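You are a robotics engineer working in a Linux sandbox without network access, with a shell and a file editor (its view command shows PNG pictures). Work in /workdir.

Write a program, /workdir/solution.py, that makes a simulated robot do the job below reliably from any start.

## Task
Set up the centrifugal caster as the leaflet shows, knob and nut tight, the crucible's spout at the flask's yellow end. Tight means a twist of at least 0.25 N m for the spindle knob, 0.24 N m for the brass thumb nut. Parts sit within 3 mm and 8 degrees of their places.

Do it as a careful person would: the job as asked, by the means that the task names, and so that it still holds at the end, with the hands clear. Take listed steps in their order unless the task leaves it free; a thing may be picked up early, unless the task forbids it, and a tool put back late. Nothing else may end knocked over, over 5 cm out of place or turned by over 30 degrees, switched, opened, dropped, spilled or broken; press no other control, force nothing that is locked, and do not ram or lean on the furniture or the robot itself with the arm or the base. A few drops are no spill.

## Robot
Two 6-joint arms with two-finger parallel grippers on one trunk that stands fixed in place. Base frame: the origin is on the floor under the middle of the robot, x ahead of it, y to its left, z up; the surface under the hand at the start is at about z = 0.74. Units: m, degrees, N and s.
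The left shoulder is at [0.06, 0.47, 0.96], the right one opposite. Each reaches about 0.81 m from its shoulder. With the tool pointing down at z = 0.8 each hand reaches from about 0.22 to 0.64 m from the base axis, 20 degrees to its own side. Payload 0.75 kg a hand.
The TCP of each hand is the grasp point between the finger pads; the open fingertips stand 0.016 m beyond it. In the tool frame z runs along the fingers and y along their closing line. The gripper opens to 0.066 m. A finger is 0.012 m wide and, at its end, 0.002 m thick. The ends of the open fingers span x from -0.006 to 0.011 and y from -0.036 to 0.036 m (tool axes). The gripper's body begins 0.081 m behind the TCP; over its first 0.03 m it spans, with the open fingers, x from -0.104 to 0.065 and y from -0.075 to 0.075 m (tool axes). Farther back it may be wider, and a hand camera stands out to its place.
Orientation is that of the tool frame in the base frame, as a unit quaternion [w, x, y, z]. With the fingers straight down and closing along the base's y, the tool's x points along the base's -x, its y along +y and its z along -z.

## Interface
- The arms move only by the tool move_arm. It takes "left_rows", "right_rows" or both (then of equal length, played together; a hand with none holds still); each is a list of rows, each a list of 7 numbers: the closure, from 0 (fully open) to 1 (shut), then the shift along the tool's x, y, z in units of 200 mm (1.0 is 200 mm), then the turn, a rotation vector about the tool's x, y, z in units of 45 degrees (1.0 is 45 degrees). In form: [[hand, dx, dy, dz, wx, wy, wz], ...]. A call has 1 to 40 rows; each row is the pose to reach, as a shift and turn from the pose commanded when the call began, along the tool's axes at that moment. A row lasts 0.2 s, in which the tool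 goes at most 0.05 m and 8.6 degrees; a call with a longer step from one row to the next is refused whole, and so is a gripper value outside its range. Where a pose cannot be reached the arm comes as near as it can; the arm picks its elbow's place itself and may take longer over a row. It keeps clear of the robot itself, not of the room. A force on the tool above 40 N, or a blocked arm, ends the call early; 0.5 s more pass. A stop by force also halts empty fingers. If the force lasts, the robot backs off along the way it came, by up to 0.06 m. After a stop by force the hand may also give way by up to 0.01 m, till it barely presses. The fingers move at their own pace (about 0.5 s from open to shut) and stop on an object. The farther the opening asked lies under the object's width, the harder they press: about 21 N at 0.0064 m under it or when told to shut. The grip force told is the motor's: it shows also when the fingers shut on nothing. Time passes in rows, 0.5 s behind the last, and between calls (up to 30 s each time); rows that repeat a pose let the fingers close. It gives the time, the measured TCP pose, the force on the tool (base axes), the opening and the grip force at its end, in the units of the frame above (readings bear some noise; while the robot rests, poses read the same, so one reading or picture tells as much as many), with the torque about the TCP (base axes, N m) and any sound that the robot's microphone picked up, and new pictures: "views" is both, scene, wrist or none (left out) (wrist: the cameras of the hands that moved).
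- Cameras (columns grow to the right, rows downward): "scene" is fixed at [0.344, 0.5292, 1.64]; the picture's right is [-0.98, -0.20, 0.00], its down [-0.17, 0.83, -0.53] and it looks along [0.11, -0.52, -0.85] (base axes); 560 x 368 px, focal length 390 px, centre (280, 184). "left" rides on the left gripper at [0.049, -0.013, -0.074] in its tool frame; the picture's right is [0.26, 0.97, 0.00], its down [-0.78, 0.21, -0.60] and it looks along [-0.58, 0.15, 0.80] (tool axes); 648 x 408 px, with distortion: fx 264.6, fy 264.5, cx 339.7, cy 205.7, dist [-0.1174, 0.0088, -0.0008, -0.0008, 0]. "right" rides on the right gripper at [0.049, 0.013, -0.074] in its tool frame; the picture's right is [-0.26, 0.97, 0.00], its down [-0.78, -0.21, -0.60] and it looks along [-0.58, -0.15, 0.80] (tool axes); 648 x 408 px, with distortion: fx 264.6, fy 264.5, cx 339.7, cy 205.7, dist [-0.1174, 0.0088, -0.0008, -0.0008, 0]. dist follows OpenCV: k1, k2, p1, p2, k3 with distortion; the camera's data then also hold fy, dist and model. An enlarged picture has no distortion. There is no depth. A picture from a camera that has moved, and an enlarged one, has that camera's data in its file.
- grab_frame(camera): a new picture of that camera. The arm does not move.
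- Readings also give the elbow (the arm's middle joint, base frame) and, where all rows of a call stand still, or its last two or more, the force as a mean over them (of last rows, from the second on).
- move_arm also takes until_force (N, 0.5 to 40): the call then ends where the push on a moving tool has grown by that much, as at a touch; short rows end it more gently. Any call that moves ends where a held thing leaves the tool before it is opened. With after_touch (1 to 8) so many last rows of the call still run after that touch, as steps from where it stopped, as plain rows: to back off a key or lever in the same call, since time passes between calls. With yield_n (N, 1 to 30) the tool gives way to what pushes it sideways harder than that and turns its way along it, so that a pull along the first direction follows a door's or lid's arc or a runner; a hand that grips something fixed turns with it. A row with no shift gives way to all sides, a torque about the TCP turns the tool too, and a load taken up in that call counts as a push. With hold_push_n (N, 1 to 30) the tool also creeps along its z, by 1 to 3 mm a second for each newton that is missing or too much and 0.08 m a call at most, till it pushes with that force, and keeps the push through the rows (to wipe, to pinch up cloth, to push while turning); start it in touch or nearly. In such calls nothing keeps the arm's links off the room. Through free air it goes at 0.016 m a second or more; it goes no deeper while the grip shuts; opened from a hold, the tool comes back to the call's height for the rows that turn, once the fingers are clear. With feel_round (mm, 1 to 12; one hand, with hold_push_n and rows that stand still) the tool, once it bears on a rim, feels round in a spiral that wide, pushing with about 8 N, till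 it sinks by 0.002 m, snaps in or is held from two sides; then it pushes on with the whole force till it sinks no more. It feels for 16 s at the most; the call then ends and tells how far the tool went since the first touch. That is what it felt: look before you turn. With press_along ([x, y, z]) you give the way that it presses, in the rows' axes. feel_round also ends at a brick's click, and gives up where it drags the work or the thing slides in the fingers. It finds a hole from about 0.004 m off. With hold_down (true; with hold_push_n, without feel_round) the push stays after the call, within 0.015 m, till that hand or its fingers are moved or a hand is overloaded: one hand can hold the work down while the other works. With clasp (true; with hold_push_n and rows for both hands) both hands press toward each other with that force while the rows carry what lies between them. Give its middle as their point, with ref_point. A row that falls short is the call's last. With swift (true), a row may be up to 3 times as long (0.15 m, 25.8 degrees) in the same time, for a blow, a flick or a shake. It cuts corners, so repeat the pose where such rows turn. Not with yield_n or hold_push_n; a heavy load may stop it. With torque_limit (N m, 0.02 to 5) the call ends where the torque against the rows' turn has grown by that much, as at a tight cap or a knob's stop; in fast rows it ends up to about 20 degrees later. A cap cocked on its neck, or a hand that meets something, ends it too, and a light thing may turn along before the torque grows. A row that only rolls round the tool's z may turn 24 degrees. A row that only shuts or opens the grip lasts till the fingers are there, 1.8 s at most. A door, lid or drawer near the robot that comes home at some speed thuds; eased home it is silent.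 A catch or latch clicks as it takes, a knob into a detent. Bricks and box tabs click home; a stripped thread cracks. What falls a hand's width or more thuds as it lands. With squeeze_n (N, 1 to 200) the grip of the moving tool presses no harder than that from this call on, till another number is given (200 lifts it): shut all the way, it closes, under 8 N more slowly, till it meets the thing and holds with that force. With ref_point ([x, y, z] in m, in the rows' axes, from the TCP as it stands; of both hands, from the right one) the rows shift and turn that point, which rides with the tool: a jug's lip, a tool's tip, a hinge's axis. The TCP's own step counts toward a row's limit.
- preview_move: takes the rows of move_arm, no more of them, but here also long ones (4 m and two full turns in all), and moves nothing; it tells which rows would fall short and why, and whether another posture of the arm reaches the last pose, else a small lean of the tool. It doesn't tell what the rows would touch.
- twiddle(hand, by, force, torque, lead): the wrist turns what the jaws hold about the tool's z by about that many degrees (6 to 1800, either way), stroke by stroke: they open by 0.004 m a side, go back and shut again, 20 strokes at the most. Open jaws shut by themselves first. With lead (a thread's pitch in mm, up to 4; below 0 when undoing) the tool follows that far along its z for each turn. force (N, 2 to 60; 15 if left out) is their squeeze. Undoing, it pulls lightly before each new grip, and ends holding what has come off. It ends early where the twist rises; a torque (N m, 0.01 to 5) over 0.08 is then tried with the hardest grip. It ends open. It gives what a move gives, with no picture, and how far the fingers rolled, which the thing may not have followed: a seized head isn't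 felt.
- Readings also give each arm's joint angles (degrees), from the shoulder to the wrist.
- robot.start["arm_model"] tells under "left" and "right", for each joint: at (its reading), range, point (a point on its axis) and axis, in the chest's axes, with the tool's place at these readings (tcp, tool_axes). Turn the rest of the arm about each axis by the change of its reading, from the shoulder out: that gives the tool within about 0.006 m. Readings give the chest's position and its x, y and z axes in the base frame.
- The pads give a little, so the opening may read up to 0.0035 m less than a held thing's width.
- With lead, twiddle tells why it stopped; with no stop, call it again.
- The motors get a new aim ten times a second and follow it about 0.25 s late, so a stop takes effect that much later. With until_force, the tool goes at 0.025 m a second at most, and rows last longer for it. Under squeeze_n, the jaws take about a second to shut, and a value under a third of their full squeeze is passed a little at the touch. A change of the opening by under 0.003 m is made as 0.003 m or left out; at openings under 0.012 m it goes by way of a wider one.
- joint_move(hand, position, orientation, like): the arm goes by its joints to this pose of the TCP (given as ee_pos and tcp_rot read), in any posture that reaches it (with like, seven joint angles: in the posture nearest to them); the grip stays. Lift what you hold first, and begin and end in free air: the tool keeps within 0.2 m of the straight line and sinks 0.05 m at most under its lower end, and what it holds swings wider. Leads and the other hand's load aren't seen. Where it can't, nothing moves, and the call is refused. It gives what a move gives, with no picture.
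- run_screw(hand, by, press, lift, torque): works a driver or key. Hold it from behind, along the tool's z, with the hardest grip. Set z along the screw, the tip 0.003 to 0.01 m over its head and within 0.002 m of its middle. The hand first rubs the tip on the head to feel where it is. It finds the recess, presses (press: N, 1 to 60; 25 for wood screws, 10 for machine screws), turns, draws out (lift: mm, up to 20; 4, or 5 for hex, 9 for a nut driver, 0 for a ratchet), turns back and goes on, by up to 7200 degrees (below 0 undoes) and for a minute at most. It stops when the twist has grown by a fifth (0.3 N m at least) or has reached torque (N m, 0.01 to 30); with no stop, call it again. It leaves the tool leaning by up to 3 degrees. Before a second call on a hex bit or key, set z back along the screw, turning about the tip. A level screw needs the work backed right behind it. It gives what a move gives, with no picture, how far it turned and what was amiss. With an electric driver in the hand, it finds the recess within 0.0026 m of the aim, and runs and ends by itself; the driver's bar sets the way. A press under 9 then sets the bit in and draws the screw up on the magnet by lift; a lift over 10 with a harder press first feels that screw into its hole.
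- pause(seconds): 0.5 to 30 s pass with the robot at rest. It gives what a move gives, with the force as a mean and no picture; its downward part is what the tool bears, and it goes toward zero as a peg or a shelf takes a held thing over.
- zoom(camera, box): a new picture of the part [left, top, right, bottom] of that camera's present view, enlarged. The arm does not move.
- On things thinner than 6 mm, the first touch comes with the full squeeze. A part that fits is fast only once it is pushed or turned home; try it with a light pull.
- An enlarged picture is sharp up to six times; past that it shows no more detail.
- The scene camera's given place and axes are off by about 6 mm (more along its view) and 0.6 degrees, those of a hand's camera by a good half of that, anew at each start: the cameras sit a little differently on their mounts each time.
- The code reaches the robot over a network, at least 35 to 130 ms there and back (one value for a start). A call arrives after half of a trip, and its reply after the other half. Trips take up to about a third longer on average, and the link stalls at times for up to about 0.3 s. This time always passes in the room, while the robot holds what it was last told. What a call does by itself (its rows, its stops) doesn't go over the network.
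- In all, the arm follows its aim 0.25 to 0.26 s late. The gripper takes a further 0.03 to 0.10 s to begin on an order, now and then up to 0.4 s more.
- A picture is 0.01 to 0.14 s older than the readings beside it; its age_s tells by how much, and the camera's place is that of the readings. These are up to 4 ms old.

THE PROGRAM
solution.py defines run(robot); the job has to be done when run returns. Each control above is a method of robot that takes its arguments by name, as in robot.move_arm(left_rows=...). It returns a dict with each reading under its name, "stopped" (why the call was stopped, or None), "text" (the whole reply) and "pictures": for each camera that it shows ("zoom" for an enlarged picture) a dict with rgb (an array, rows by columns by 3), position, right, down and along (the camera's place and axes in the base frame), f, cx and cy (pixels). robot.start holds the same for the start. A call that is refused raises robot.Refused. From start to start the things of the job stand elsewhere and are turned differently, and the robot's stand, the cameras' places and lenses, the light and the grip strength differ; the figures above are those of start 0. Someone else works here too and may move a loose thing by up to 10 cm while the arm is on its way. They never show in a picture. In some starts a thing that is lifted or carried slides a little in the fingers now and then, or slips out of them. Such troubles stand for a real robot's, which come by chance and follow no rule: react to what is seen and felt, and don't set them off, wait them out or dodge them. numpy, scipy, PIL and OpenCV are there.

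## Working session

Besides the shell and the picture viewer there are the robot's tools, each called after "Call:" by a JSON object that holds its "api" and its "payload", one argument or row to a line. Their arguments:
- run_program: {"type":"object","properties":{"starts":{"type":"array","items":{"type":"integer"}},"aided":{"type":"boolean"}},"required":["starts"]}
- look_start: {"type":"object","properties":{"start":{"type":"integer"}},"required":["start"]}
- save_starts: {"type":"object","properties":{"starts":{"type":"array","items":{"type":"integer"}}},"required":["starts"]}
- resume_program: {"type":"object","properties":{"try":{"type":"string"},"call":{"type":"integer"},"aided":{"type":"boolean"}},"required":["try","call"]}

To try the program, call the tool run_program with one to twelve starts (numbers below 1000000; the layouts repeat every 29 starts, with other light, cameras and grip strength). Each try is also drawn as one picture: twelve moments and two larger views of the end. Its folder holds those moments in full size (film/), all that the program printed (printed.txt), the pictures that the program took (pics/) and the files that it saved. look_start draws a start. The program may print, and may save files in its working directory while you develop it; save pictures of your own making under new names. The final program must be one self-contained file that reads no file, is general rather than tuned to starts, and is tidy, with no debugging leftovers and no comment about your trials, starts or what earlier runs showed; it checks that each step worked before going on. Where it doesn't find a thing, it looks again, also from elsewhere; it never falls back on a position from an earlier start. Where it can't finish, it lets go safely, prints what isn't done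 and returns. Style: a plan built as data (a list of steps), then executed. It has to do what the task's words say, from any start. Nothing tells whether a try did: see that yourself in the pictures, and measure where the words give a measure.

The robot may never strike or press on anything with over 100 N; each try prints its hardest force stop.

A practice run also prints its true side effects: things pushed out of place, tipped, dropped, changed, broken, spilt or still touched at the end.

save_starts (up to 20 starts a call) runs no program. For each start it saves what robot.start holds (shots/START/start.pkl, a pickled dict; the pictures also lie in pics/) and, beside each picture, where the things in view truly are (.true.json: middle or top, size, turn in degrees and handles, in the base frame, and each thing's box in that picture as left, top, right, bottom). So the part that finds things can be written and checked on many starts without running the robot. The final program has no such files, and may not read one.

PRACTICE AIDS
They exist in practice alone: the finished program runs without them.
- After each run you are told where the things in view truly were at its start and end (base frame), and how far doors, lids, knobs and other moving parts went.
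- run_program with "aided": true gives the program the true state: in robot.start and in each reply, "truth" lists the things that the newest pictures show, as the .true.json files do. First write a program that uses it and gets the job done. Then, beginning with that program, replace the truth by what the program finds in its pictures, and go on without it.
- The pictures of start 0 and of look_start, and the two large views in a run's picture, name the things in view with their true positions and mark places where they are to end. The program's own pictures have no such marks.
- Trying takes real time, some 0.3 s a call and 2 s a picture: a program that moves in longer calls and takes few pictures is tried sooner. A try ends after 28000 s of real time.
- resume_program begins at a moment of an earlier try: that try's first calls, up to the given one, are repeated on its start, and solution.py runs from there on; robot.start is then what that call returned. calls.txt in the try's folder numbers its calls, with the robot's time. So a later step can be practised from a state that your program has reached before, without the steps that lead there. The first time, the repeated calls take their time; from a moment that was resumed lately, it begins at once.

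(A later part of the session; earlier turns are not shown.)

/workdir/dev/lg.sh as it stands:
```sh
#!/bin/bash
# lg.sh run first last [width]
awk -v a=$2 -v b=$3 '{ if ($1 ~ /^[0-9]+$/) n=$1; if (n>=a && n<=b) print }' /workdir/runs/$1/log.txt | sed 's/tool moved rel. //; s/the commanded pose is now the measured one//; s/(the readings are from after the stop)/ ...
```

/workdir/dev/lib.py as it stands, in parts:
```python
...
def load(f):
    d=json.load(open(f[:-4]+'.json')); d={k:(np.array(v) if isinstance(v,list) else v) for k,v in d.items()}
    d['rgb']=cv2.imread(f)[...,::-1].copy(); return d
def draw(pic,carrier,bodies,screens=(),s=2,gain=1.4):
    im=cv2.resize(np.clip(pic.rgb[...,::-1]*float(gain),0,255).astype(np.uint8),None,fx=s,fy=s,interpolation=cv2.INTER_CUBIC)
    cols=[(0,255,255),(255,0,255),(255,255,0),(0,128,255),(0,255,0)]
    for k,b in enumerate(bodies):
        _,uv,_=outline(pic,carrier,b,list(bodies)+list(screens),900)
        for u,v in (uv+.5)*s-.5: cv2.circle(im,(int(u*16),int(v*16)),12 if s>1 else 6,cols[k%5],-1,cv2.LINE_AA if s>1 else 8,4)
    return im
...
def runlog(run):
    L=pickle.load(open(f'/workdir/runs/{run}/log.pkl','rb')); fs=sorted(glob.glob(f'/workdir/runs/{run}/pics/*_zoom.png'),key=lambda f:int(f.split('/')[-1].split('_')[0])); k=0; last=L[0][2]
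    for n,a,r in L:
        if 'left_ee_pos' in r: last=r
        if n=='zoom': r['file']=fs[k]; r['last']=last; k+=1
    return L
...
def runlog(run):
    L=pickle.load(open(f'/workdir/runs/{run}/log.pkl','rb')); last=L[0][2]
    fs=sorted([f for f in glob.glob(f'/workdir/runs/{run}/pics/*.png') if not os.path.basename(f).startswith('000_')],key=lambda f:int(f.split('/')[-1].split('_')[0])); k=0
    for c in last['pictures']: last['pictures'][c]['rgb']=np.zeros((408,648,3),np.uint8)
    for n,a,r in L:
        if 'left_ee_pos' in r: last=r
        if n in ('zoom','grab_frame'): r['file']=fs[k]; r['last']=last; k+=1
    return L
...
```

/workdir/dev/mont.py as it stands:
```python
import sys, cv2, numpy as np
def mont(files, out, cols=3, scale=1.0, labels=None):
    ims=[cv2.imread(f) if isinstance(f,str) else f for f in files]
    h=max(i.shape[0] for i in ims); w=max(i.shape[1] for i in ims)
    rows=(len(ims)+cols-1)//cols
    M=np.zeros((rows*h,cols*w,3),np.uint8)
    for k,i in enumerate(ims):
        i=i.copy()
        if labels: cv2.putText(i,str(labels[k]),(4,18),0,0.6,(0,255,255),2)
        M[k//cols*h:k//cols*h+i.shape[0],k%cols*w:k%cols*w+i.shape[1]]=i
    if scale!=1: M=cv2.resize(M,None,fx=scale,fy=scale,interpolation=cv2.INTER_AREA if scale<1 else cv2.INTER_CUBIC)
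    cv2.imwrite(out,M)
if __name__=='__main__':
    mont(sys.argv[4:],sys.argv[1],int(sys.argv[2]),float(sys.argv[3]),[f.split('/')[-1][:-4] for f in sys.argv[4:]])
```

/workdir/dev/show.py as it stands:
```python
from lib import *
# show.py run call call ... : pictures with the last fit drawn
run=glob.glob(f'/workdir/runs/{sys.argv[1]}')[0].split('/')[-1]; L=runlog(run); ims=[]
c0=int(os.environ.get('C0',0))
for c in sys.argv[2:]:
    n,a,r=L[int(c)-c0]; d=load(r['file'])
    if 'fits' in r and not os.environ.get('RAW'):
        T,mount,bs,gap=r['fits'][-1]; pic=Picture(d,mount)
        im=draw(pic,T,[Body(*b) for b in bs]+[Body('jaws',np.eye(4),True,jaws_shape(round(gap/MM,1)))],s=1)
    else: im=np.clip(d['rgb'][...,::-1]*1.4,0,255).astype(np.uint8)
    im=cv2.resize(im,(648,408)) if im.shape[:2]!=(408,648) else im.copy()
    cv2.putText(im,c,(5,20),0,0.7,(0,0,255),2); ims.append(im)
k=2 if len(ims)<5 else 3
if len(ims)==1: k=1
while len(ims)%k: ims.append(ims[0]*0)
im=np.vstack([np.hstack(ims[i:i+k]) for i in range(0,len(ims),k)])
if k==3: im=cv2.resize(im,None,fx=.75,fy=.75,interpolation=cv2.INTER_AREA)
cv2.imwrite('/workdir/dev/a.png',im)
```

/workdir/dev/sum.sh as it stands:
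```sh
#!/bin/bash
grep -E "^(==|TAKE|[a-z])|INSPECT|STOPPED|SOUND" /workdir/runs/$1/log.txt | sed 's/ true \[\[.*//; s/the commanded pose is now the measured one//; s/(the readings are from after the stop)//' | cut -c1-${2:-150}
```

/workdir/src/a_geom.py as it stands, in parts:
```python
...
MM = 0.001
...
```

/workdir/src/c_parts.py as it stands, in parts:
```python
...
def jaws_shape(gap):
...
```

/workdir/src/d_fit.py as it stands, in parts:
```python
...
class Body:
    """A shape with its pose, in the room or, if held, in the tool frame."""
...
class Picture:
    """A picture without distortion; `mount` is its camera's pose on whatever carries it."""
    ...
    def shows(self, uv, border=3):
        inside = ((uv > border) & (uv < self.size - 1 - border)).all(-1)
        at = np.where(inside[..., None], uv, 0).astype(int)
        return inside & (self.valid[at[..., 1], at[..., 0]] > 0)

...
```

Call:
{"api": "run_program", "payload": {
  "starts": [68,48,58,61,40,55,59,66,42,45,50,57],
  "aided": true
}}

```text
start 68: the program ran to its end; ended at 1283 s after 630 calls; force stops 0; side effects: none; picture: runs/026_start68/film.png
truly, at the start (base frame, m): caster arm middle [0.506, -0.059, 0.773], turned 172.0 degrees; spindle collar middle [0.41, 0.105, 0.745], turned 72.0 degrees; large counterweight middle [0.387, 0.207, 0.746], turned -103.0 degrees; large counterweight middle [0.627, 0.355, 0.746], turned 32.0 degrees; small counterweight middle [0.642, 0.212, 0.746], turned -53.0 degrees; crucible carriage middle [0.669, -0.221, 0.748], turned 143.0 degrees; crucible middle [0.447, -0.27, 0.758], turned 85.0 degrees; flask cradle middle [0.392, -0.181, 0.752], turned 30.0 degrees; plaster flask middle [0.565, -0.224, 0.771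], turned -70.0 degrees; spindle knob middle [0.553, 0.2, 0.75], turned -77.0 degrees; brass thumb nut middle [0.392, 0.328, 0.747], turned 77.0 degrees; flask rest middle [0.565, -0.224, 0.746], turned -70.0 degrees; pink wax ring middle [0.45, -0.415, 0.765], turned 0.0 degrees; pink wax ring middle [0.5, -0.415, 0.765], turned 0.0 degrees; pink wax ring middle [0.55, -0.415, 0.765], turned 0.0 degrees; green wax ring middle [0.45, -0.465, 0.764], turned 0.0 degrees
truly, at the end (base frame, m): caster arm middle [0.623, 0.049, 0.84], turned -34.0 degrees; spindle collar middle [0.41, 0.105, 0.745], turned 72.0 degrees; large counterweight middle [0.387, 0.207, 0.746], turned -103.0 degrees; large counterweight middle [0.627, 0.355, 0.746], turned 32.0 degrees; small counterweight middle [0.645, 0.26, 0.746], turned -83.0 degrees; crucible carriage middle [0.669, -0.221, 0.748], turned 143.0 degrees; crucible middle [0.447, -0.27, 0.758], turned 85.0 degrees; flask cradle middle [0.392, -0.181, 0.752], turned 30.0 degrees; plaster flask middle [0.565, -0.224, 0.771], turned -70.0 degrees; spindle knob middle [0.553, 0.2, 0.75], turned -77.0 degrees; brass thumb nut middle [0.392, 0.328, 0.747], turned 77.0 degrees; pink wax ring middle [0.45, -0.415, 0.765], turned 0.0 degrees; green wax ring middle [0.45, -0.465, 0.764], turned 0.0 degrees; pink wax ring middle [0.45, -0.515, 0.765], turned 0.0 degrees; pink wax ring middle [0.5, -0.415, 0.765], turned 0.0 degrees; blue wax ring middle [0.5, -0.465, 0.764], turned 0.0 degrees
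[156] fit arm: the arm does not show on its seat
[281] fit arm: no arm is to be seen
[338] fit arm: no arm is to be seen
[396] fit arm: no arm is to be seen
[454] fit arm: no arm is to be seen
[512] fit arm: no arm is to be seen
[570] fit arm: no arm is to be seen
[628] fit arm: no arm is to be seen
steps 2/15 calls 630 pics 317 t=1283 real 1684 cpu 271

start 48: the program ran to its end; ended at 290 s after 174 calls; force stops 1, the hardest at 40 N; side effects: none; picture: runs/026_start48/film.png
truly, at the start (base frame, m): caster arm middle [0.408, 0.019, 0.773], turned -81.0 degrees; spindle collar middle [0.484, 0.253, 0.745], turned 133.0 degrees; large counterweight middle [0.384, 0.24, 0.746], turned -146.0 degrees; large counterweight middle [0.512, 0.169, 0.746], turned 156.0 degrees; small counterweight middle [0.647, 0.158, 0.746], turned 137.0 degrees; crucible carriage middle [0.508, -0.121, 0.748], turned -113.0 degrees; crucible middle [0.452, -0.308, 0.758], turned 177.0 degrees; flask cradle middle [0.652, -0.296, 0.752], turned 170.0 degrees; plaster flask middle [0.529, -0.223, 0.771], turned -78.0 degrees; spindle knob middle [0.613, 0.281, 0.75], turned -91.0 degrees; brass thumb nut middle [0.46, 0.32, 0.747], turned -85.0 degrees; flask rest middle [0.529, -0.222, 0.746], turned -78.0 degrees
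truly, at the end (base frame, m): caster arm middle [0.437, -0.039, 0.773], turned -55.0 degrees; spindle collar middle [0.484, 0.253, 0.745], turned 133.0 degrees; large counterweight middle [0.384, 0.24, 0.746], turned -146.0 degrees; large counterweight middle [0.512, 0.169, 0.746], turned 156.0 degrees; small counterweight middle [0.627, 0.205, 0.746], turned 116.0 degrees; crucible carriage middle [0.386, -0.226, 0.748], turned -120.0 degrees; crucible middle [0.452, -0.308, 0.758], turned 177.0 degrees; flask cradle middle [0.652, -0.296, 0.752], turned 170.0 degrees; plaster flask middle [0.529, -0.224, 0.771], turned -78.0 degrees; spindle knob middle [0.613, 0.281, 0.75], turned -91.0 degrees; brass thumb nut middle [0.46, 0.32, 0.747], turned -85.0 degrees; pink wax ring middle [0.45, -0.465, 0.765], turned 0.0 degrees; pink wax ring middle [0.5, -0.465, 0.765], turned 0.0 degrees; blue wax ring middle [0.5, -0.515, 0.764], turned 0.0 degrees; pink wax ring middle [0.55, -0.465, 0.765], turned 0.0 degrees; blue wax ring middle [0.55, -0.515, 0.764], turned 0.0 degrees
[123] fit arm: the arm does not sit right
[137] fit arm: the right arm stopped: stopped in row 8 (right hand): the force on the tool passed its lim
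steps 2/15 calls 174 pics 60 t=290 real 412 cpu 30

start 58: the program ran to its end; ended at 191 s after 103 calls; force stops 0; side effects: none; picture: runs/026_start58/film.png
truly, at the start (base frame, m): caster arm middle [0.359, 0.116, 0.773], turned -87.0 degrees; spindle collar middle [0.604, 0.298, 0.745], turned -92.0 degrees; large counterweight middle [0.46, 0.178, 0.746], turned 74.0 degrees; large counterweight middle [0.675, 0.251, 0.746], turned 68.0 degrees; small counterweight middle [0.518, 0.269, 0.746], turned 152.0 degrees; crucible carriage middle [0.369, -0.235, 0.748], turned 160.0 degrees; crucible middle [0.459, -0.217, 0.758], turned 124.0 degrees; flask cradle middle [0.518, -0.313, 0.752], turned 103.0 degrees; plaster flask middle [0.684, -0.201, 0.771], turned -126.0 degrees; spindle knob middle [0.515, 0.348, 0.75], turned 70.0 degrees; brass thumb nut middle [0.446, 0.288, 0.747], turned -137.0 degrees; pink wax ring middle [0.4, -0.415, 0.765], turned 0.0 degrees; pink wax ring middle [0.45, -0.415, 0.765], turned 0.0 degrees; pink wax ring middle [0.5, -0.415, 0.765], turned 0.0 degrees; green wax ring middle [0.4, -0.465, 0.764], turned 0.0 degrees; blue wax ring middle [0.45, -0.465, 0.764], turned 0.0 degrees
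truly, at the end (base frame, m): caster arm middle [0.396, 0.018, 0.773], turned -61.0 degrees; spindle collar middle [0.604, 0.298, 0.745], turned -92.0 degrees; large counterweight middle [0.46, 0.178, 0.746], turned 74.0 degrees; large counterweight middle [0.675, 0.251, 0.746], turned 68.0 degrees; small counterweight middle [0.518, 0.269, 0.746], turned 152.0 degrees; crucible carriage middle [0.369, -0.235, 0.748], turned 160.0 degrees; crucible middle [0.459, -0.217, 0.758], turned 124.0 degrees; flask cradle middle [0.518, -0.313, 0.752], turned 103.0 degrees; plaster flask middle [0.684, -0.201, 0.771], turned -126.0 degrees; spindle knob middle [0.515, 0.348, 0.75], turned 70.0 degrees; brass thumb nut middle [0.446, 0.288, 0.747], turned -137.0 degrees; pink wax ring middle [0.4, -0.415, 0.765], turned 0.0 degrees; green wax ring middle [0.4, -0.465, 0.764], turned 0.0 degrees; pink wax ring middle [0.4, -0.515, 0.765], turned 0.0 degrees; pink wax ring middle [0.45, -0.415, 0.765], turned 0.0 degrees; blue wax ring middle [0.45, -0.465, 0.764], turned 0.0 degrees
[84] fit arm: the arm does not go on
steps 2/15 calls 103 pics 49 t=191 real 319 cpu 19

start 61: the program ran to its end; ended at 1276 s after 817 calls; force stops 0; side effects: caster crucible is still touched; picture: runs/026_start61/film.png
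truly, at the start (base frame, m): caster arm middle [0.34, -0.01, 0.773], turned -89.0 degrees; spindle collar middle [0.346, 0.231, 0.745], turned 115.0 degrees; large counterweight middle [0.654, 0.14, 0.746], turned -96.0 degrees; large counterweight middle [0.474, 0.161, 0.746], turned 143.0 degrees; small counterweight middle [0.576, 0.281, 0.746], turned 9.0 degrees; crucible carriage middle [0.573, -0.195, 0.748], turned 32.0 degrees; crucible middle [0.365, -0.325, 0.758], turned 0.0 degrees; flask cradle middle [0.512, -0.379, 0.752], turned 63.0 degrees; plaster flask middle [0.471, -0.182, 0.771], turned -100.0 degrees; spindle knob middle [0.395, 0.298, 0.75], turned -69.0 degrees; brass thumb nut middle [0.322, 0.324, 0.747], turned 12.0 degrees; flask rest middle [0.471, -0.181, 0.746], turned -100.0 degrees
truly, at the end (base frame, m): caster arm middle [0.555, -0.011, 0.835], turned -90.0 degrees; spindle collar middle [0.555, 0.004, 0.819], turned -122.0 degrees; large counterweight middle [0.555, 0.124, 0.832], turned -131.0 degrees; large counterweight middle [0.555, 0.124, 0.82], turned 172.0 degrees; small counterweight middle [0.555, 0.125, 0.844], turned 14.0 degrees; crucible carriage middle [0.555, -0.062, 0.822], turned -90.0 degrees; crucible middle [0.354, -0.332, 0.758], turned 3.0 degrees; flask cradle middle [0.556, -0.137, 0.826], turned 90.0 degrees; plaster flask middle [0.471, -0.182, 0.771], turned -100.0 degrees; spindle knob middle [0.555, 0.005, 0.834], turned 5.0 degrees; brass thumb nut middle [0.555, 0.125, 0.857], turned 61.0 degrees; pink wax ring middle [0.4, -0.465, 0.765], turned 0.0 degrees; pink wax ring middle [0.45, -0.465, 0.765], turned 0.0 degrees; green wax ring middle [0.4, -0.515, 0.764], turned 0.0 degrees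; flask rest middle [0.471, -0.181, 0.746], turned -100.0 degrees; pink wax ring middle [0.5, -0.465, 0.765], turned 0.0 degrees
[149] fit collar: the collar is not where it was
[441] fit large weight: the left arm stopped: stopped in row 6 (left hand): the held thing left the tool; the comm
[755] fit crucible: the fingers missed the crucible
[766] fit crucible: the fingers missed the crucible
[777] fit crucible: the fingers missed the crucible
[787] fit crucible: the fingers missed the crucible
[797] fit crucible: the fingers missed the crucible
[807] fit crucible: the fingers missed the crucible
[817] fit crucible: the fingers missed the crucible
RuntimeError: too many troubles

start 40: the program ran to its end; ended at 1227 s after 732 calls; force stops 0; side effects: caster crucible is still touched; picture: runs/026_start40/film.png
truly, at the start (base frame, m): caster arm middle [0.527, 0.126, 0.773], turned 179.0 degrees; spindle collar middle [0.347, 0.023, 0.745], turned 158.0 degrees; large counterweight middle [0.592, 0.217, 0.746], turned -108.0 degrees; large counterweight middle [0.578, 0.302, 0.746], turned -26.0 degrees; small counterweight middle [0.359, 0.235, 0.746], turned -93.0 degrees; crucible carriage middle [0.42, -0.065, 0.748], turned -12.0 degrees; crucible middle [0.359, -0.34, 0.758], turned 147.0 degrees; flask cradle middle [0.383, -0.197, 0.752], turned 162.0 degrees; plaster flask middle [0.47, -0.243, 0.771], turned -78.0 degrees; spindle knob middle [0.438, 0.32, 0.75], turned 84.0 degrees; brass thumb nut middle [0.46, 0.253, 0.747], turned 143.0 degrees; flask rest middle [0.47, -0.242, 0.746], turned -78.0 degrees; knurled nut middle [0.575, 0.665, 0.748], turned -90.0 degrees; upper die half middle [0.625, 0.75, 0.748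], turned 0.0 degrees; knurled nut middle [0.665, 0.665, 0.748], turned -90.0 degrees; pink wax ring middle [0.4, -0.465, 0.765], turned 0.0 degrees
truly, at the end (base frame, m): caster arm middle [0.555, -0.011, 0.835], turned -90.0 degrees; spindle collar middle [0.554, 0.005, 0.819], turned 89.0 degrees; large counterweight middle [0.555, 0.124, 0.82], turned -76.0 degrees; large counterweight middle [0.555, 0.124, 0.832], turned -55.0 degrees; small counterweight middle [0.555, 0.125, 0.844], turned -152.0 degrees; crucible carriage middle [0.556, -0.063, 0.822], turned -90.0 degrees; crucible middle [0.367, -0.338, 0.758], turned 145.0 degrees; flask cradle middle [0.557, -0.137, 0.826], turned -90.0 degrees; plaster flask middle [0.47, -0.243, 0.771], turned -78.0 degrees; spindle knob middle [0.555, 0.005, 0.834], turned -89.0 degrees; brass thumb nut middle [0.554, 0.125, 0.857], turned 13.0 degrees; pink wax ring middle [0.4, -0.465, 0.765], turned 0.0 degrees; flask rest middle [0.47, -0.242, 0.746], turned -78.0 degrees; pink wax ring middle [0.45, -0.465, 0.765], turned 0.0 degrees; green wax ring middle [0.4, -0.515, 0.764], turned 0.0 degrees; pink wax ring middle [0.5, -0.465, 0.765], turned 0.0 degrees
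[54] fit arm: the arm is not where it was
[72] fit arm: the left arm stopped: stopped in row 5 (left hand): the arm was blocked; the commanded pos
[679] fit crucible: the right hand was held up
[687] fit crucible: the right hand was held up
[695] fit crucible: the right hand was held up
[702] fit crucible: the right hand was held up
[714] fit crucible: the fingers missed the crucible
[721] fit crucible: the right hand was held up
[732] fit crucible: the fingers missed the crucible
RuntimeError: too many troubles

start 55: the program ran to its end; ended at 1902 s after 1030 calls; force stops 0; side effects: none; picture: runs/026_start55/film.png
truly, at the start (base frame, m): caster arm middle [0.359, -0.002, 0.773], turned -89.0 degrees; spindle collar middle [0.492, 0.188, 0.745], turned -2.0 degrees; large counterweight middle [0.337, 0.36, 0.746], turned 14.0 degrees; large counterweight middle [0.659, 0.299, 0.746], turned 94.0 degrees; small counterweight middle [0.541, 0.25, 0.746], turned -12.0 degrees; crucible carriage middle [0.462, -0.085, 0.748], turned 117.0 degrees; crucible middle [0.494, -0.286, 0.758], turned -41.0 degrees; flask cradle middle [0.436, 0.12, 0.752], turned -146.0 degrees; plaster flask middle [0.654, -0.164, 0.771], turned -74.0 degrees; spindle knob middle [0.41, 0.246, 0.75], turned 1.0 degrees; brass thumb nut middle [0.347, 0.238, 0.747], turned -52.0 degrees; pink wax ring middle [0.4, -0.415, 0.765], turned 0.0 degrees; flask rest middle [0.654, -0.164, 0.746], turned -74.0 degrees; pink wax ring middle [0.45, -0.415, 0.765], turned 0.0 degrees
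truly, at the end (base frame, m): caster arm middle [0.555, 0.039, 0.835], turned -90.0 degrees; spindle collar middle [0.555, 0.054, 0.819], turned -88.0 degrees; large counterweight middle [0.557, 0.174, 0.832], turned 92.0 degrees; large counterweight middle [0.556, 0.174, 0.82], turned 74.0 degrees; small counterweight middle [0.556, 0.175, 0.844], turned -5.0 degrees; crucible carriage middle [0.462, -0.085, 0.748], turned 117.0 degrees; crucible middle [0.494, -0.286, 0.758], turned -41.0 degrees; flask cradle middle [0.554, -0.087, 0.826], turned -90.0 degrees; plaster flask middle [0.574, -0.253, 0.765], turned 29.0 degrees; spindle knob middle [0.555, 0.055, 0.834], turned 59.0 degrees; brass thumb nut middle [0.556, 0.175, 0.857], turned -2.0 degrees; green wax ring middle [0.4, -0.465, 0.764], turned 0.0 degrees; pink wax ring middle [0.4, -0.415, 0.765], turned 0.0 degrees; pink wax ring middle [0.4, -0.515, 0.765], turned 0.0 degrees; pink wax ring middle [0.45, -0.415, 0.765], turned 0.0 degrees; blue wax ring middle [0.45, -0.465, 0.764], turned 0.0 degrees
[607] fit cradle: the cradle does not show on its seat
[718] fit cradle: no cradle is to be seen
[769] fit cradle: no cradle is to be seen
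[821] fit cradle: no cradle is to be seen
[872] fit cradle: no cradle is to be seen
[923] fit cradle: no cradle is to be seen
[974] fit cradle: no cradle is to be seen
[1028] fit cradle: no cradle is to be seen
steps 11/15 calls 1030 pics 357 t=1902 real 2893 cpu 99

start 59: the program ran to its end; ended at 401 s after 244 calls; force stops 0; side effects: none; picture: runs/026_start59/film.png
truly, at the start (base frame, m): caster arm middle [0.347, -0.23, 0.773], turned -88.0 degrees; spindle collar middle [0.478, 0.042, 0.745], turned -64.0 degrees; large counterweight middle [0.596, 0.197, 0.746], turned -74.0 degrees; large counterweight middle [0.563, 0.047, 0.746], turned 76.0 degrees; small counterweight middle [0.373, 0.05, 0.746], turned -116.0 degrees; crucible carriage middle [0.463, -0.256, 0.748], turned 98.0 degrees; crucible middle [0.493, -0.365, 0.758], turned -105.0 degrees; flask cradle middle [0.645, -0.111, 0.752], turned -30.0 degrees; plaster flask middle [0.612, -0.334, 0.771], turned -83.0 degrees; spindle knob middle [0.356, 0.171, 0.75], turned 116.0 degrees; brass thumb nut middle [0.276, 0.089, 0.747], turned -81.0 degrees; flask rest middle [0.612, -0.334, 0.746], turned -83.0 degrees; pink wax ring middle [0.4, -0.565, 0.765], turned 0.0 degrees; pink wax ring middle [0.35, -0.565, 0.765], turned 0.0 degrees; pink wax ring middle [0.45, -0.565, 0.765], turned 0.0 degrees; green wax ring middle [0.5, -0.565, 0.764], turned 0.0 degrees
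truly, at the end (base frame, m): caster arm middle [0.347, -0.23, 0.773], turned -88.0 degrees; spindle collar middle [0.375, -0.022, 0.745], turned -79.0 degrees; large counterweight middle [0.596, 0.197, 0.746], turned -74.0 degrees; large counterweight middle [0.534, 0.109, 0.746], turned 63.0 degrees; small counterweight middle [0.373, 0.05, 0.746], turned -116.0 degrees; crucible carriage middle [0.299, -0.005, 0.748], turned 35.0 degrees; crucible middle [0.493, -0.365, 0.758], turned -105.0 degrees; flask cradle middle [0.645, -0.111, 0.752], turned -30.0 degrees; plaster flask middle [0.612, -0.334, 0.771], turned -83.0 degrees; spindle knob middle [0.356, 0.171, 0.75], turned 116.0 degrees; brass thumb nut middle [0.276, 0.089, 0.747], turned -81.0 degrees; flask rest middle [0.612, -0.334, 0.746], turned -83.0 degrees; green wax ring middle [0.5, -0.565, 0.764], turned 0.0 degrees; green wax ring middle [0.55, -0.565, 0.764], turned 0.0 degrees; pattern block middle [0.45, -0.615, 0.747], turned -90.0 degrees; knurled nut middle [0.525, 0.565, 0.748], turned -90.0 degrees
[85] find parts: not to be seen: large weight
[185] fit arm: the arm is not where it was
[194] fit arm: the arm is not where it was
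[203] fit arm: the arm is not where it was
[212] fit arm: the arm is not where it was
[220] fit arm: the arm is not where it was
[228] fit arm: the arm is not where it was
[236] fit arm: the arm is not where it was
[244] fit arm: the arm is not where it was
RuntimeError: too many troubles

start 66: the program ran to its end; ended at 1198 s after 703 calls; force stops 0; side effects: caster crucible is still touched; picture: runs/026_start66/film.png
truly, at the start (base frame, m): caster arm middle [0.337, 0.009, 0.773], turned -86.0 degrees; spindle collar middle [0.486, 0.294, 0.745], turned 77.0 degrees; large counterweight middle [0.493, 0.191, 0.746], turned -59.0 degrees; large counterweight middle [0.643, 0.179, 0.746], turned 0.0 degrees; small counterweight middle [0.502, -0.086, 0.746], turned 168.0 degrees; crucible carriage middle [0.31, -0.268, 0.748], turned -41.0 degrees; crucible middle [0.413, -0.337, 0.758], turned 20.0 degrees; flask cradle middle [0.49, -0.21, 0.752], turned -2.0 degrees; plaster flask middle [0.593, -0.258, 0.771], turned -96.0 degrees; spindle knob middle [0.412, 0.229, 0.75], turned -96.0 degrees; brass thumb nut middle [0.311, 0.248, 0.747], turned 70.0 degrees; pink wax ring middle [0.35, -0.415, 0.765], turned 0.0 degrees; pink wax ring middle [0.4, -0.415, 0.765], turned 0.0 degrees; pink wax ring middle [0.45, -0.415, 0.765], turned 0.0 degrees; green wax ring middle [0.35, -0.465, 0.764], turned 0.0 degrees; green wax ring middle [0.5, -0.415, 0.764], turned 0.0 degrees
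truly, at the end (base frame, m): caster arm middle [0.505, 0.039, 0.835], turned -90.0 degrees; spindle collar middle [0.504, 0.055, 0.819], turned 111.0 degrees; large counterweight middle [0.506, 0.174, 0.832], turned -66.0 degrees; large counterweight middle [0.505, 0.174, 0.82], turned -15.0 degrees; small counterweight middle [0.506, 0.174, 0.844], turned -117.0 degrees; crucible carriage middle [0.505, -0.013, 0.822], turned 89.0 degrees; crucible middle [0.429, -0.307, 0.762], turned 46.0 degrees; flask cradle middle [0.505, -0.087, 0.826], turned 90.0 degrees; plaster flask middle [0.593, -0.258, 0.771], turned -96.0 degrees; spindle knob middle [0.505, 0.055, 0.834], turned 172.0 degrees; brass thumb nut middle [0.506, 0.175, 0.857], turned -29.0 degrees; pink wax ring middle [0.45, -0.415, 0.765], turned 0.0 degrees; pink wax ring middle [0.4, -0.415, 0.765], turned 0.0 degrees; blue wax ring middle [0.4, -0.465, 0.764], turned 0.0 degrees; pattern block middle [0.45, -0.465, 0.747], turned -90.0 degrees; green wax ring middle [0.55, -0.415, 0.764], turned 0.0 degrees
[57] make room for arm: the large weight is not where it was
[652] fit crucible: the right hand was held up
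[660] fit crucible: the right hand was held up
[668] fit crucible: the right hand was held up
[675] fit crucible: the right hand was held up
[682] fit crucible: the right hand was held up
[689] fit crucible: the right hand was held up
[696] fit crucible: the right hand was held up
[703] fit crucible: the right hand was held up
RuntimeError: too many troubles

start 42: the program ran to its end; ended at 1217 s after 713 calls; force stops 0; side effects: none; picture: runs/026_start42/film.png
truly, at the start (base frame, m): caster arm middle [0.328, 0.098, 0.773], turned 88.0 degrees; spindle collar middle [0.613, 0.086, 0.745], turned 174.0 degrees; large counterweight middle [0.456, 0.256, 0.746], turned -30.0 degrees; large counterweight middle [0.544, 0.26, 0.746], turned 35.0 degrees; small counterweight middle [0.637, 0.252, 0.746], turned -66.0 degrees; crucible carriage middle [0.511, -0.089, 0.748], turned -103.0 degrees; crucible middle [0.311, -0.162, 0.758], turned 74.0 degrees; flask cradle middle [0.643, -0.137, 0.752], turned 145.0 degrees; plaster flask middle [0.47, -0.245, 0.771], turned -110.0 degrees; spindle knob middle [0.422, 0.359, 0.75], turned -73.0 degrees; brass thumb nut middle [0.35, 0.341, 0.747], turned -49.0 degrees; flask rest middle [0.47, -0.245, 0.746], turned -110.0 degrees
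truly, at the end (base frame, m): caster arm middle [0.505, 0.039, 0.835], turned -90.0 degrees; large counterweight middle [0.506, 0.174, 0.82], turned -44.0 degrees; large counterweight middle [0.506, 0.175, 0.832], turned 68.0 degrees; small counterweight middle [0.505, 0.175, 0.844], turned -76.0 degrees; crucible carriage middle [0.505, -0.013, 0.822], turned -89.0 degrees; crucible middle [0.505, -0.021, 0.84], turned -89.0 degrees; flask cradle middle [0.506, -0.087, 0.826], turned -89.0 degrees; plaster flask middle [0.506, -0.085, 0.848], turned -179.0 degrees; spindle knob middle [0.505, 0.055, 0.834], turned 169.0 degrees; brass thumb nut middle [0.505, 0.175, 0.857], turned -149.0 degrees; green wax ring middle [0.35, -0.465, 0.764], turned 0.0 degrees; pink wax ring middle [0.35, -0.415, 0.765], turned 0.0 degrees; pink wax ring middle [0.35, -0.515, 0.765], turned 0.0 degrees; pink wax ring middle [0.4, -0.415, 0.765], turned 0.0 degrees; blue wax ring middle [0.4, -0.465, 0.764], turned 0.0 degrees; green wax ring middle [0.4, -0.515, 0.764], turned 0.0 degrees
steps 15/15 calls 713 pics 223 t=1216 real 2025 cpu 61

start 45: the program ran to its end; ended at 1163 s after 698 calls; force stops 0; side effects: none; picture: runs/026_start45/film.png
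truly, at the start (base frame, m): caster arm middle [0.29, -0.198, 0.773], turned 105.0 degrees; spindle collar middle [0.531, 0.119, 0.745], turned -87.0 degrees; large counterweight middle [0.316, 0.074, 0.746], turned -69.0 degrees; large counterweight middle [0.47, 0.045, 0.746], turned -53.0 degrees; small counterweight middle [0.587, -0.056, 0.746], turned 130.0 degrees; crucible carriage middle [0.255, -0.436, 0.748], turned -4.0 degrees; crucible middle [0.381, -0.468, 0.758], turned 6.0 degrees; flask cradle middle [0.475, -0.282, 0.752], turned -7.0 degrees; plaster flask middle [0.518, -0.384, 0.771], turned -93.0 degrees; spindle knob middle [0.328, 0.163, 0.75], turned -147.0 degrees; brass thumb nut middle [0.241, 0.168, 0.747], turned -4.0 degrees; flask rest middle [0.518, -0.383, 0.746], turned -93.0 degrees; green wax ring middle [0.45, -0.565, 0.764], turned 0.0 degrees; pink wax ring middle [0.4, -0.565, 0.765], turned 0.0 degrees; green wax ring middle [0.5, -0.565, 0.764], turned 0.0 degrees; pink wax ring middle [0.35, -0.565, 0.765], turned 0.0 degrees
truly, at the end (base frame, m): caster arm middle [0.456, -0.111, 0.835], turned -90.0 degrees; spindle collar middle [0.456, -0.096, 0.819], turned -53.0 degrees; large counterweight middle [0.455, 0.025, 0.832], turned -18.0 degrees; large counterweight middle [0.455, 0.025, 0.82], turned -58.0 degrees; small counterweight middle [0.455, 0.025, 0.844], turned 122.0 degrees; crucible carriage middle [0.457, -0.163, 0.822], turned 91.0 degrees; crucible middle [0.458, -0.171, 0.84], turned -89.0 degrees; flask cradle middle [0.457, -0.237, 0.826], turned 91.0 degrees; plaster flask middle [0.457, -0.237, 0.848], turned -179.0 degrees; spindle knob middle [0.455, -0.095, 0.834], turned -161.0 degrees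; brass thumb nut middle [0.455, 0.025, 0.857], turned 43.0 degrees; pink wax ring middle [0.3, -0.565, 0.765], turned 0.0 degrees; pink wax ring middle [0.35, -0.565, 0.765], turned 0.0 degrees; pink wax ring middle [0.4, -0.565, 0.765], turned 0.0 degrees; green wax ring middle [0.3, -0.615, 0.764], turned 0.0 degrees; blue wax ring middle [0.35, -0.615, 0.764], turned 0.0 degrees
[82] fit arm: the arm is not where it was
steps 15/15 calls 698 pics 219 t=1163 real 2056 cpu 57

start 50: the program ran to its end; ended at 857 s after 548 calls; force stops 0; side effects: none; picture: runs/026_start50/film.png
truly, at the start (base frame, m): caster arm middle [0.294, -0.084, 0.773], turned 90.0 degrees; spindle collar middle [0.378, 0.03, 0.745], turned 103.0 degrees; large counterweight middle [0.671, 0.211, 0.746], turned 16.0 degrees; large counterweight middle [0.592, 0.102, 0.746], turned 44.0 degrees; small counterweight middle [0.501, 0.049, 0.746], turned 36.0 degrees; crucible carriage middle [0.415, -0.263, 0.748], turned 158.0 degrees; crucible middle [0.38, -0.388, 0.758], turned -115.0 degrees; flask cradle middle [0.371, -0.058, 0.752], turned 131.0 degrees; plaster flask middle [0.555, -0.41, 0.771], turned -107.0 degrees; spindle knob middle [0.389, 0.176, 0.75], turned -125.0 degrees; brass thumb nut middle [0.31, 0.222, 0.747], turned -52.0 degrees; flask rest middle [0.555, -0.409, 0.746], turned -107.0 degrees
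truly, at the end (base frame, m): caster arm middle [0.294, -0.084, 0.773], turned 90.0 degrees; spindle collar middle [0.378, 0.03, 0.745], turned 103.0 degrees; large counterweight middle [0.671, 0.211, 0.746], turned 16.0 degrees; large counterweight middle [0.592, 0.102, 0.746], turned 44.0 degrees; small counterweight middle [0.501, 0.049, 0.746], turned 36.0 degrees; crucible carriage middle [0.415, -0.263, 0.748], turned 158.0 degrees; crucible middle [0.38, -0.388, 0.758], turned -115.0 degrees; flask cradle middle [0.371, -0.058, 0.752], turned 131.0 degrees; plaster flask middle [0.555, -0.41, 0.771], turned -107.0 degrees; spindle knob middle [0.389, 0.176, 0.75], turned -125.0 degrees; brass thumb nut middle [0.31, 0.222, 0.747], turned -52.0 degrees; pink wax ring middle [0.35, -0.565, 0.765], turned 0.0 degrees; pink wax ring middle [0.4, -0.565, 0.765], turned 0.0 degrees; green wax ring middle [0.35, -0.615, 0.764], turned 0.0 degrees; pink wax ring middle [0.45, -0.565, 0.765], turned 0.0 degrees; pink wax ring middle [0.35, -0.665, 0.765], turned 0.0 degrees
[84] find parts: not to be seen: large weight
[149] find parts: not to be seen: large weight
[217] find parts: not to be seen: large weight
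[279] find parts: not to be seen: large weight
[342] find parts: not to be seen: large weight
[410] find parts: not to be seen: large weight
[476] find parts: not to be seen: large weight
[546] find parts: not to be seen: large weight
steps 0/15 calls 548 pics 321 t=857 real 1104 cpu 81

start 57: the program ran to its end; ended at 1504 s after 814 calls; force stops 0; side effects: caster crucible is still touched; picture: runs/026_start57/film.png
truly, at the start (base frame, m): caster arm middle [0.35, 0.144, 0.773], turned -114.0 degrees; spindle collar middle [0.463, 0.365, 0.745], turned 126.0 degrees; large counterweight middle [0.636, 0.412, 0.746], turned -65.0 degrees; large counterweight middle [0.559, 0.299, 0.746], turned 62.0 degrees; small counterweight middle [0.626, 0.199, 0.746], turned -123.0 degrees; crucible carriage middle [0.562, -0.006, 0.748], turned -77.0 degrees; crucible middle [0.316, -0.095, 0.758], turned -1.0 degrees; flask cradle middle [0.602, -0.132, 0.752], turned 166.0 degrees; plaster flask middle [0.45, -0.147, 0.771], turned -75.0 degrees; spindle knob middle [0.343, 0.349, 0.75], turned -173.0 degrees; brass thumb nut middle [0.28, 0.4, 0.747], turned 31.0 degrees; flask rest middle [0.45, -0.147, 0.746], turned -75.0 degrees; pink wax ring middle [0.35, -0.315, 0.765], turned 0.0 degrees; pink wax ring middle [0.4, -0.315, 0.765], turned 0.0 degrees; pink wax ring middle [0.45, -0.315, 0.765], turned 0.0 degrees; green wax ring middle [0.5, -0.315, 0.764], turned 0.0 degrees
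truly, at the end (base frame, m): caster arm middle [0.505, 0.139, 0.835], turned -90.0 degrees; spindle collar middle [0.505, 0.155, 0.819], turned 127.0 degrees; large counterweight middle [0.505, 0.274, 0.832], turned -88.0 degrees; large counterweight middle [0.504, 0.275, 0.82], turned 15.0 degrees; small counterweight middle [0.506, 0.274, 0.844], turned -119.0 degrees; crucible carriage middle [0.506, 0.086, 0.822], turned -90.0 degrees; crucible middle [0.318, -0.104, 0.758], turned 2.0 degrees; flask cradle middle [0.506, 0.012, 0.826], turned 90.0 degrees; plaster flask middle [0.45, -0.147, 0.771], turned -75.0 degrees; spindle knob middle [0.505, 0.155, 0.834], turned 150.0 degrees; brass thumb nut middle [0.505, 0.275, 0.857], turned -2.0 degrees; flask rest middle [0.45, -0.147, 0.746], turned -75.0 degrees; pink wax ring middle [0.35, -0.315, 0.765], turned 0.0 degrees; pink wax ring middle [0.4, -0.315, 0.765], turned 0.0 degrees; pink wax ring middle [0.45, -0.315, 0.765], turned 0.0 degrees; green wax ring middle [0.35, -0.365, 0.764], turned 0.0 degrees
[75] make room for arm: the fingers missed the carriage
[615] fit cradle: the cradle does not show in the fingers
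[685] fit crucible: the fingers missed the crucible
[691] fit crucible: the crucible is not where it was
[725] fit crucible: the crucible is not where it was
[766] fit crucible: the fingers missed the crucible
[772] fit crucible: the crucible is not where it was
[807] fit crucible: the left hand was held up
[814] fit crucible: the left hand was held up
RuntimeError: too many troubles
```

```bash
cd /workdir; dev/lg.sh 026_start61 745 755 190; dev/lg.sh 026_start66 644 652 190 | tail -9; dev/lg.sh 026_start40 670 679 190 | grep -E "TAKE|67[89]"; cd dev; python3 show.py 026_start61 750 752 2>&1 | tail -1
```

```text
  745 r pic222 carriage ok=True sup 0.80/435 (0.7 -0.5 -0.4)(0.1 0.1 0.0)
  INSPECT carriage miss (-0.5 -0.7 0.4)(0.1 -0.1 -0.0) sup 0.80 true [[0.555, -0.062, 0.822] y-90.0 t0 z[0.814, 0.83]]
== DONE fit carriage: call 745 t=1185.1
TAKE crucible r cost 2.1 w56 lean 28 cant 0 slant 0 at (342.5 -335.5 740.0) to (547.2 -77.1 822.3)
  746 r grip 66 F(-5.9 -5.3 -2.4) M[0.14, -0.07, 0.06] gap 66.1/0.1
  747 r follow 31 to (343.5 -336.8 832.5) miss (-1.0 -1.1 1.1)(-0.0 -0.2 -0.2) F(-2.3 -0.6 -1.5) M[0.01, -0.09, -0.01] gap 66.1/0.1
  748 r pic223 crucible ok=True sup 0.85/231 (-0.6 1.0 1.1)(-1.2 1.0 -0.1)
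  749 r follow 4 to (345.2 -338.6 796.4) miss (-0.5 -1.1 0.1)(-0.2 0.2 -0.1) F(1.8 0.8 -0.9) M[0.02, 0.19, 0.05] gap 66.1/0.0
  750 r pic224 crucible ok=True sup 0.71/234 (-0.4 -0.0 0.2)(-0.6 0.1 -0.2)
  751 r follow 3 to (346.5 -338.9 776.3) miss (-1.4 -0.8 -0.9)(-0.1 0.5 -0.2) F(-1.4 0.1 -1.2) M[-0.02, 0.02, 0.01] gap 66.1/0.0
  752 r pic225 crucible ok=True sup 0.73/240 (1.5 0.5 -0.0)(-0.0 -0.4 -0.3)
  753 r follow 2 to (346.1 -339.5 772.3) miss (0.4 0.4 1.3)(-0.0 -0.1 -0.1) F(-4.1 -0.2 1.1) M[-0.03, -0.13, -0.03] gap 66.1/0.1
  754 r follow 1 to (346.1 -339.5 772.3) miss (0.2 0.4 0.3)(-0.1 -0.1 -0.1) F(-2.0 -1.4 0.2) M[0.02, 0.03, -0.01] gap 66.1/0.0
  755 r grip 0 F(-1.9 -0.6 0.0) M[0.02, 0.07, -0.03] gap 63.5/20.9
fit the crucible: the fingers missed the crucible
== RECOVER: call 755 t=1201.6
TAKE crucible r cost 2.1 w56 lean 28 cant 0 slant 0 at (400.9 -341.2 740.0) to (497.4 -14.2 822.7)
  647 r grip 66 F(-5.2 -3.2 -2.2) M[0.08, -0.06, -0.06] gap 66.0/0.0
  648 r follow 19 to (402.3 -342.0 832.5) miss (-0.7 -2.4 3.1)(0.2 -0.0 0.1) F(-2.9 0.0 -0.2) M[-0.01, -0.18, -0.01] gap 66.0/0.0
  649 r pic200 crucible ok=True sup 0.84/232 (3.9 3.3 1.0)(-1.6 -0.1 0.2)
  650 r follow 5 to (401.7 -346.6 796.4) miss (-1.7 0.0 0.2)(-0.0 0.1 0.1) F(-2.6 0.5 -0.3) M[-0.03, -0.01, 0.01] gap 66.0/0.1
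  651 r pic201 crucible ok=True sup 0.77/235 (-0.3 -0.6 0.2)(-0.4 -0.4 -0.3)
  652 r follow 3 to (403.6 -346.4 776.4) miss (10.0 5.2 11.8)(1.3 -2.4 -0.2) F(8.0 0.4 13.8) M[0.28, -0.25, 0.01] gap 66.0/0.1
fit the crucible: the right hand was held up
== RECOVER: call 652 t=1132.1
TAKE crucible r cost 2.0 w56 lean 28 cant 0 slant 0 at (359.8 -336.7 740.0) to (556.2 -58.5 822.1)
  678 r pic190 crucible ok=True sup 0.73/240 (0.7 -0.3 0.3)(0.5 -0.4 -0.2)
  679 r follow 2 to (368.6 -327.5 776.6) miss (1.8 0.5 15.2)(-0.0 -0.3 0.8) F(-5.5 0.5 27.1) M[-0.33, 1.24, -0.1] gap 66.0/1.5
== RECOVER: call 679 t=1158.0
```

```bash
cd /workdir; dev/sum.sh 026_start57 | head -12; dev/lg.sh 026_start57 72 76 190; dev/lg.sh 026_start57 604 616 190 | grep -E "TAKE|61[2-9]"; grep -h "TAKE.* w4 " -A12 runs/02[56]*/log.txt | grep -E "TAKE|grip 0" | cut -c1-130; cd dev; python3 show.py 026_start57 73 615
```

```text
== DONE find parts: call 63 t=91.4
TAKE carriage r cost 2.3 w4 lean 36 cant 0 slant 0 at (569.3 3.6 740.0) to (400.0 25.0 740.0)
make room for the arm: the fingers missed the carriage
== RECOVER: call 75 t=113.5
TAKE carriage r cost 1.2 w4 lean 28 cant -0 slant 0 at (558.9 -9.2 740.0) to (400.0 25.0 740.0)
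== DONE make room for arm: call 96 t=141.6
TAKE arm l cost 1.3 w40 lean 8 cant 0 slant 0 at (358.7 162.8 740.0) to (508.3 163.0 802.0)
  INSPECT arm miss (0.9 0.1 -0.2)(0.4 -0.0 0.3) sup 0.88
== DONE fit arm: call 126 t=198.0
TAKE collar l cost 0.1 w32 lean 4 cant 0 slant 0 at (460.5 371.8 740.0) to (508.3 163.0 814.0)
  INSPECT collar miss (0.2 -0.5 0.2)(-0.1 -1.1 0.0) sup 0.86
== DONE fit collar: call 152 t=239.7
  72 r follow 3 to (563.5 -38.7 766.2) miss (2.1 0.4 0.7)(0.1 -0.3 -0.3) F(5.0 5.0 -1.7) M[0.09, 0.0, 0.03] gap 20.2/0.1
  73 r follow 1 to (563.5 -38.7 766.2) miss (-0.5 -0.2 -3.0)(0.0 0.0 0.2) F(6.8 7.4 -0.9) M[-0.11, 0.05, -0.1] gap 20.2/0.0
  74 r follow 2 to (563.5 -38.7 766.2) miss (0.2 0.1 -0.6)(0.1 -0.1 -0.1) F(5.3 4.4 -1.5) M[-0.14, 0.11, -0.05] gap 20.2/0.1
  75 r grip 0 F(0.0 0.1 -0.1) M[0.02, 0.03, -0.01] gap 11.5/33.4
make room for the arm: the fingers missed the carriage
== RECOVER: call 75 t=113.5
  76 r grip 24 F(-0.9 -0.4 -0.9) M[0.08, -0.13, 0.06] gap 23.4/0.0
  612 r follow 2 to (511.7 16.0 848.9) miss (-0.2 0.4 0.9)(0.2 -0.1 -0.0) F(7.1 6.2 -0.4) M[-0.11, 0.07, 0.16] gap 55.4/33.2
  613 r pic182 held cradle sup 0.97/36 change (0.2 0.0 0.1)(-0.1 0.8 -0.0) at (511.1 18.6 826.5) tilt 0.5 true [[0.505, 0.019, 0.838] y-90.0 t1 z[0.825, 0.851]]
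  613 r pic182 arm ok=True sup 0.80/220 (0.0 -0.1 0.1)(-0.1 0.0 0.1)
  614 r rub 3.5 (-0.5 -0.6 5.8)->(2.3 3.5 1.2) tilt 1.4 F(-0.2 1.9 8.2) M[0.07, -0.23, -0.1] gap 55.4/32.8
  615 r pic183 held cradle sup 0.00/0 change (0.0 0.0 0.0)(0.0 0.0 0.0) at (514.0 21.9 821.4) tilt 1.3 true [[0.507, 0.023, 0.833] y-91.0 t1 z[0.821, 0.846]]
== RECOVER: call 615 t=1118.1
  616 l grip 60 F(-0.1 0.2 -1.6) M[-0.08, -0.13, -0.02] gap 59.8/0.1
TAKE carriage r cost 2.6 w4 lean 24 cant 0 slant 0 at (420.6 -62.7 740.0) to (555.9 -58.6 814.1)
  657 r grip 0 F(0.9 0.7 0.1) M[0.01, -0.22, -0.04] gap 3.6/33.1
TAKE carriage r cost 2.3 w4 lean 36 cant 0 slant 0 at (569.3 3.6 740.0) to (400.0 25.0 740.0)
  75 r grip 0 F(0.0 0.1 -0.1) M[0.02, 0.03, -0.01] gap 11.5/33.4
TAKE carriage r cost 1.2 w4 lean 28 cant -0 slant 0 at (558.9 -9.2 740.0) to (400.0 25.0 740.0)
  87 r grip 0 F(6.5 7.3 0.6) M[-0.13, 0.07, -0.08] gap 3.6/33.2
TAKE carriage r cost 2.4 w4 lean 28 cant 0 slant 0 at (580.0 -274.6 740.0) to (547.1 -77.5 814.3)
  729 r grip 0 F(-0.1 -0.9 0.2) M[0.04, 0.03, -0.02] gap 3.8/21.1Traceback (most recent call last):
  File "/workdir/dev/show.py", line 6, in <module>
    n,a,r=L[int(c)-c0]; d=load(r['file'])
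                               ~^^^^^^^^
KeyError: 'file'
```

View /workdir/dev/a.png

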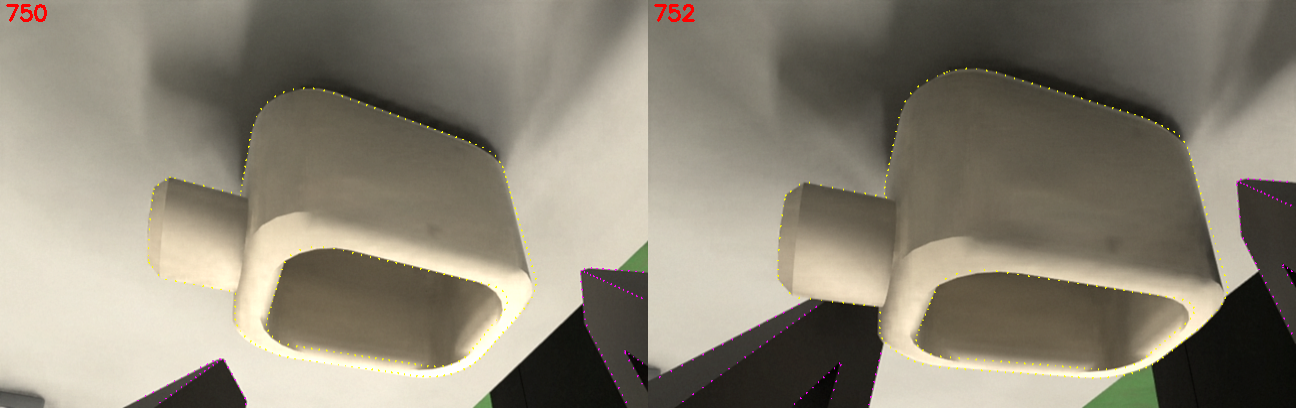

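```bash
cd /workdir; dev/lg.sh 026_start55 580 607 170 | grep -E "TAKE|60[2-9]"; dev/lg.sh 026_start59 178 194 170 | grep -E "TAKE|pic";  dev/lg.sh 026_start45 76 82 170 | grep -E "TAKE|pic"; dev/lg.sh 026_start40 50 54 170 | grep -E "TAKE|pic"; dev/lg.sh 026_start57 686 725 170 | grep -E "TAKE|False"; cd dev; cat > shows.py <<'E'
import sys,os,cv2,numpy as np
# shows.py run:call ...
from lib import *
ims=[];Ls={}
for a in sys.argv[1:]:
    run,c=a.split(':'); run=glob.glob(f'/workdir/runs/{run}')[0].split('/')[-1]
    if run not in Ls: Ls[run]=runlog(run)
    L=Ls[run]; c=int(c)
    while 'file' not in L[c][2]: c-=1
    r=L[c][2]; d=load(r['file'])
    if 'fits' in r and not os.environ.get('RAW'):
        T,mount,bs,gap=r['fits'][-1]; pic=Picture(d,mount)
        im=draw(pic,T,[Body(*b) for b in bs]+[Body('jaws',np.eye(4),True,jaws_shape(round(gap/MM,1)))],s=1,gain=1.25)
    else: im=np.clip(d['rgb'][...,::-1]*1.25,0,255).astype(np.uint8)
    im=cv2.resize(im,(648,408)) if im.shape[:2]!=(408,648) else im.copy()
    cv2.putText(im,f'{run[9:]}:{c}',(5,20),0,0.7,(0,0,255),2); ims.append(im)
k=1 if len(ims)==1 else 2 if len(ims)<5 else 3
while len(ims)%k: ims.append(ims[0]*0)
im=np.vstack([np.hstack(ims[i:i+k]) for i in range(0,len(ims),k)])
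if k==3: im=cv2.resize(im,None,fx=.75,fy=.75,interpolation=cv2.INTER_AREA)
cv2.imwrite('/workdir/dev/a.png',im)
E
python3 shows.py 026_start57:613 026_start57:615 026_start55:605 026_start59:185 026_start45:82 026_start40:54
```

```text
  602 r grip 66 F(4.8 1.6 -0.3) M[-0.11, 0.11, 0.21] gap 66.0/0.0
  603 r follow 5 to (561.3 -82.3 862.9) miss (0.8 1.6 4.0)(0.3 -0.2 0.3) F(-9.3 -4.4 -1.3) M[0.07, -0.12, -0.14] gap 66.0/0.1
  604 r pic162 arm ok=True sup 0.81/231 (0.1 -0.1 0.0)(-0.1 -0.0 -0.0)
  605 r pic163 cradle ok=False sup 1.00/17 (-0.0 0.0 -0.0)(0.0 -0.0 0.0)
  606 r pic164 cradle ok=False sup 1.00/17 (0.0 0.0 -0.0)(0.0 -0.0 0.0)
  607 r pic165 cradle ok=False sup 1.00/17 (0.0 0.0 0.0)(0.0 0.0 0.0)
== RECOVER: call 607 t=1044.8
  181 l pic97 collar ok=True sup 0.85/114 (-0.1 -0.3 -0.3)(0.0 0.0 0.0)
TAKE arm r cost 1.4 w40 lean 8 cant 0 slant 0 at (331.6 -212.6 740.0) to (500.2 -107.1 802.0)
  185 r pic98 arm ok=False sup 0.58/483 (-0.0 0.0 0.0)(0.0 0.0 0.0)
TAKE arm r cost 1.4 w40 lean 8 cant 0 slant 0 at (331.8 -211.8 740.0) to (500.2 -107.1 802.0)
  194 r pic101 arm ok=False sup 0.60/482 (0.0 0.0 0.0)(0.0 0.0 0.0)
  78 l pic44 large weight ok=True sup 0.95/180 (-0.3 0.3 0.9)(-0.2 -0.2 0.0)
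TAKE arm r cost 1.1 w40 lean 8 cant 0 slant 0 at (312.8 -271.1 740.0) to (458.9 -101.8 802.0)
  82 r pic45 arm ok=False sup 0.54/497 (-0.0 0.0 0.0)(0.0 0.0 0.0)
TAKE arm l cost 8.0 w40 lean 48 cant 4 slant 0 at (469.2 134.9 740.0) to (556.2 9.8 802.0)
  54 l pic34 arm ok=False sup 0.34/466 (0.0 0.0 0.0)(-0.0 0.0 -0.0)
TAKE crucible l cost 1.8 w56 lean 24 cant -0 slant 0 at (316.5 -88.4 739.8) to (510.2 94.8 822.6)
  691 l pic210 crucible ok=False sup 0.54/239 (0.0 0.0 -0.0)(0.0 0.0 0.0)
TAKE crucible l cost 1.9 w56 lean 24 cant 0 slant 0 at (319.2 -86.5 740.0) to (510.2 94.8 822.6)
  725 l pic225 crucible ok=False sup 0.53/245 (0.0 -0.0 0.0)(0.0 -0.0 -0.0)
```

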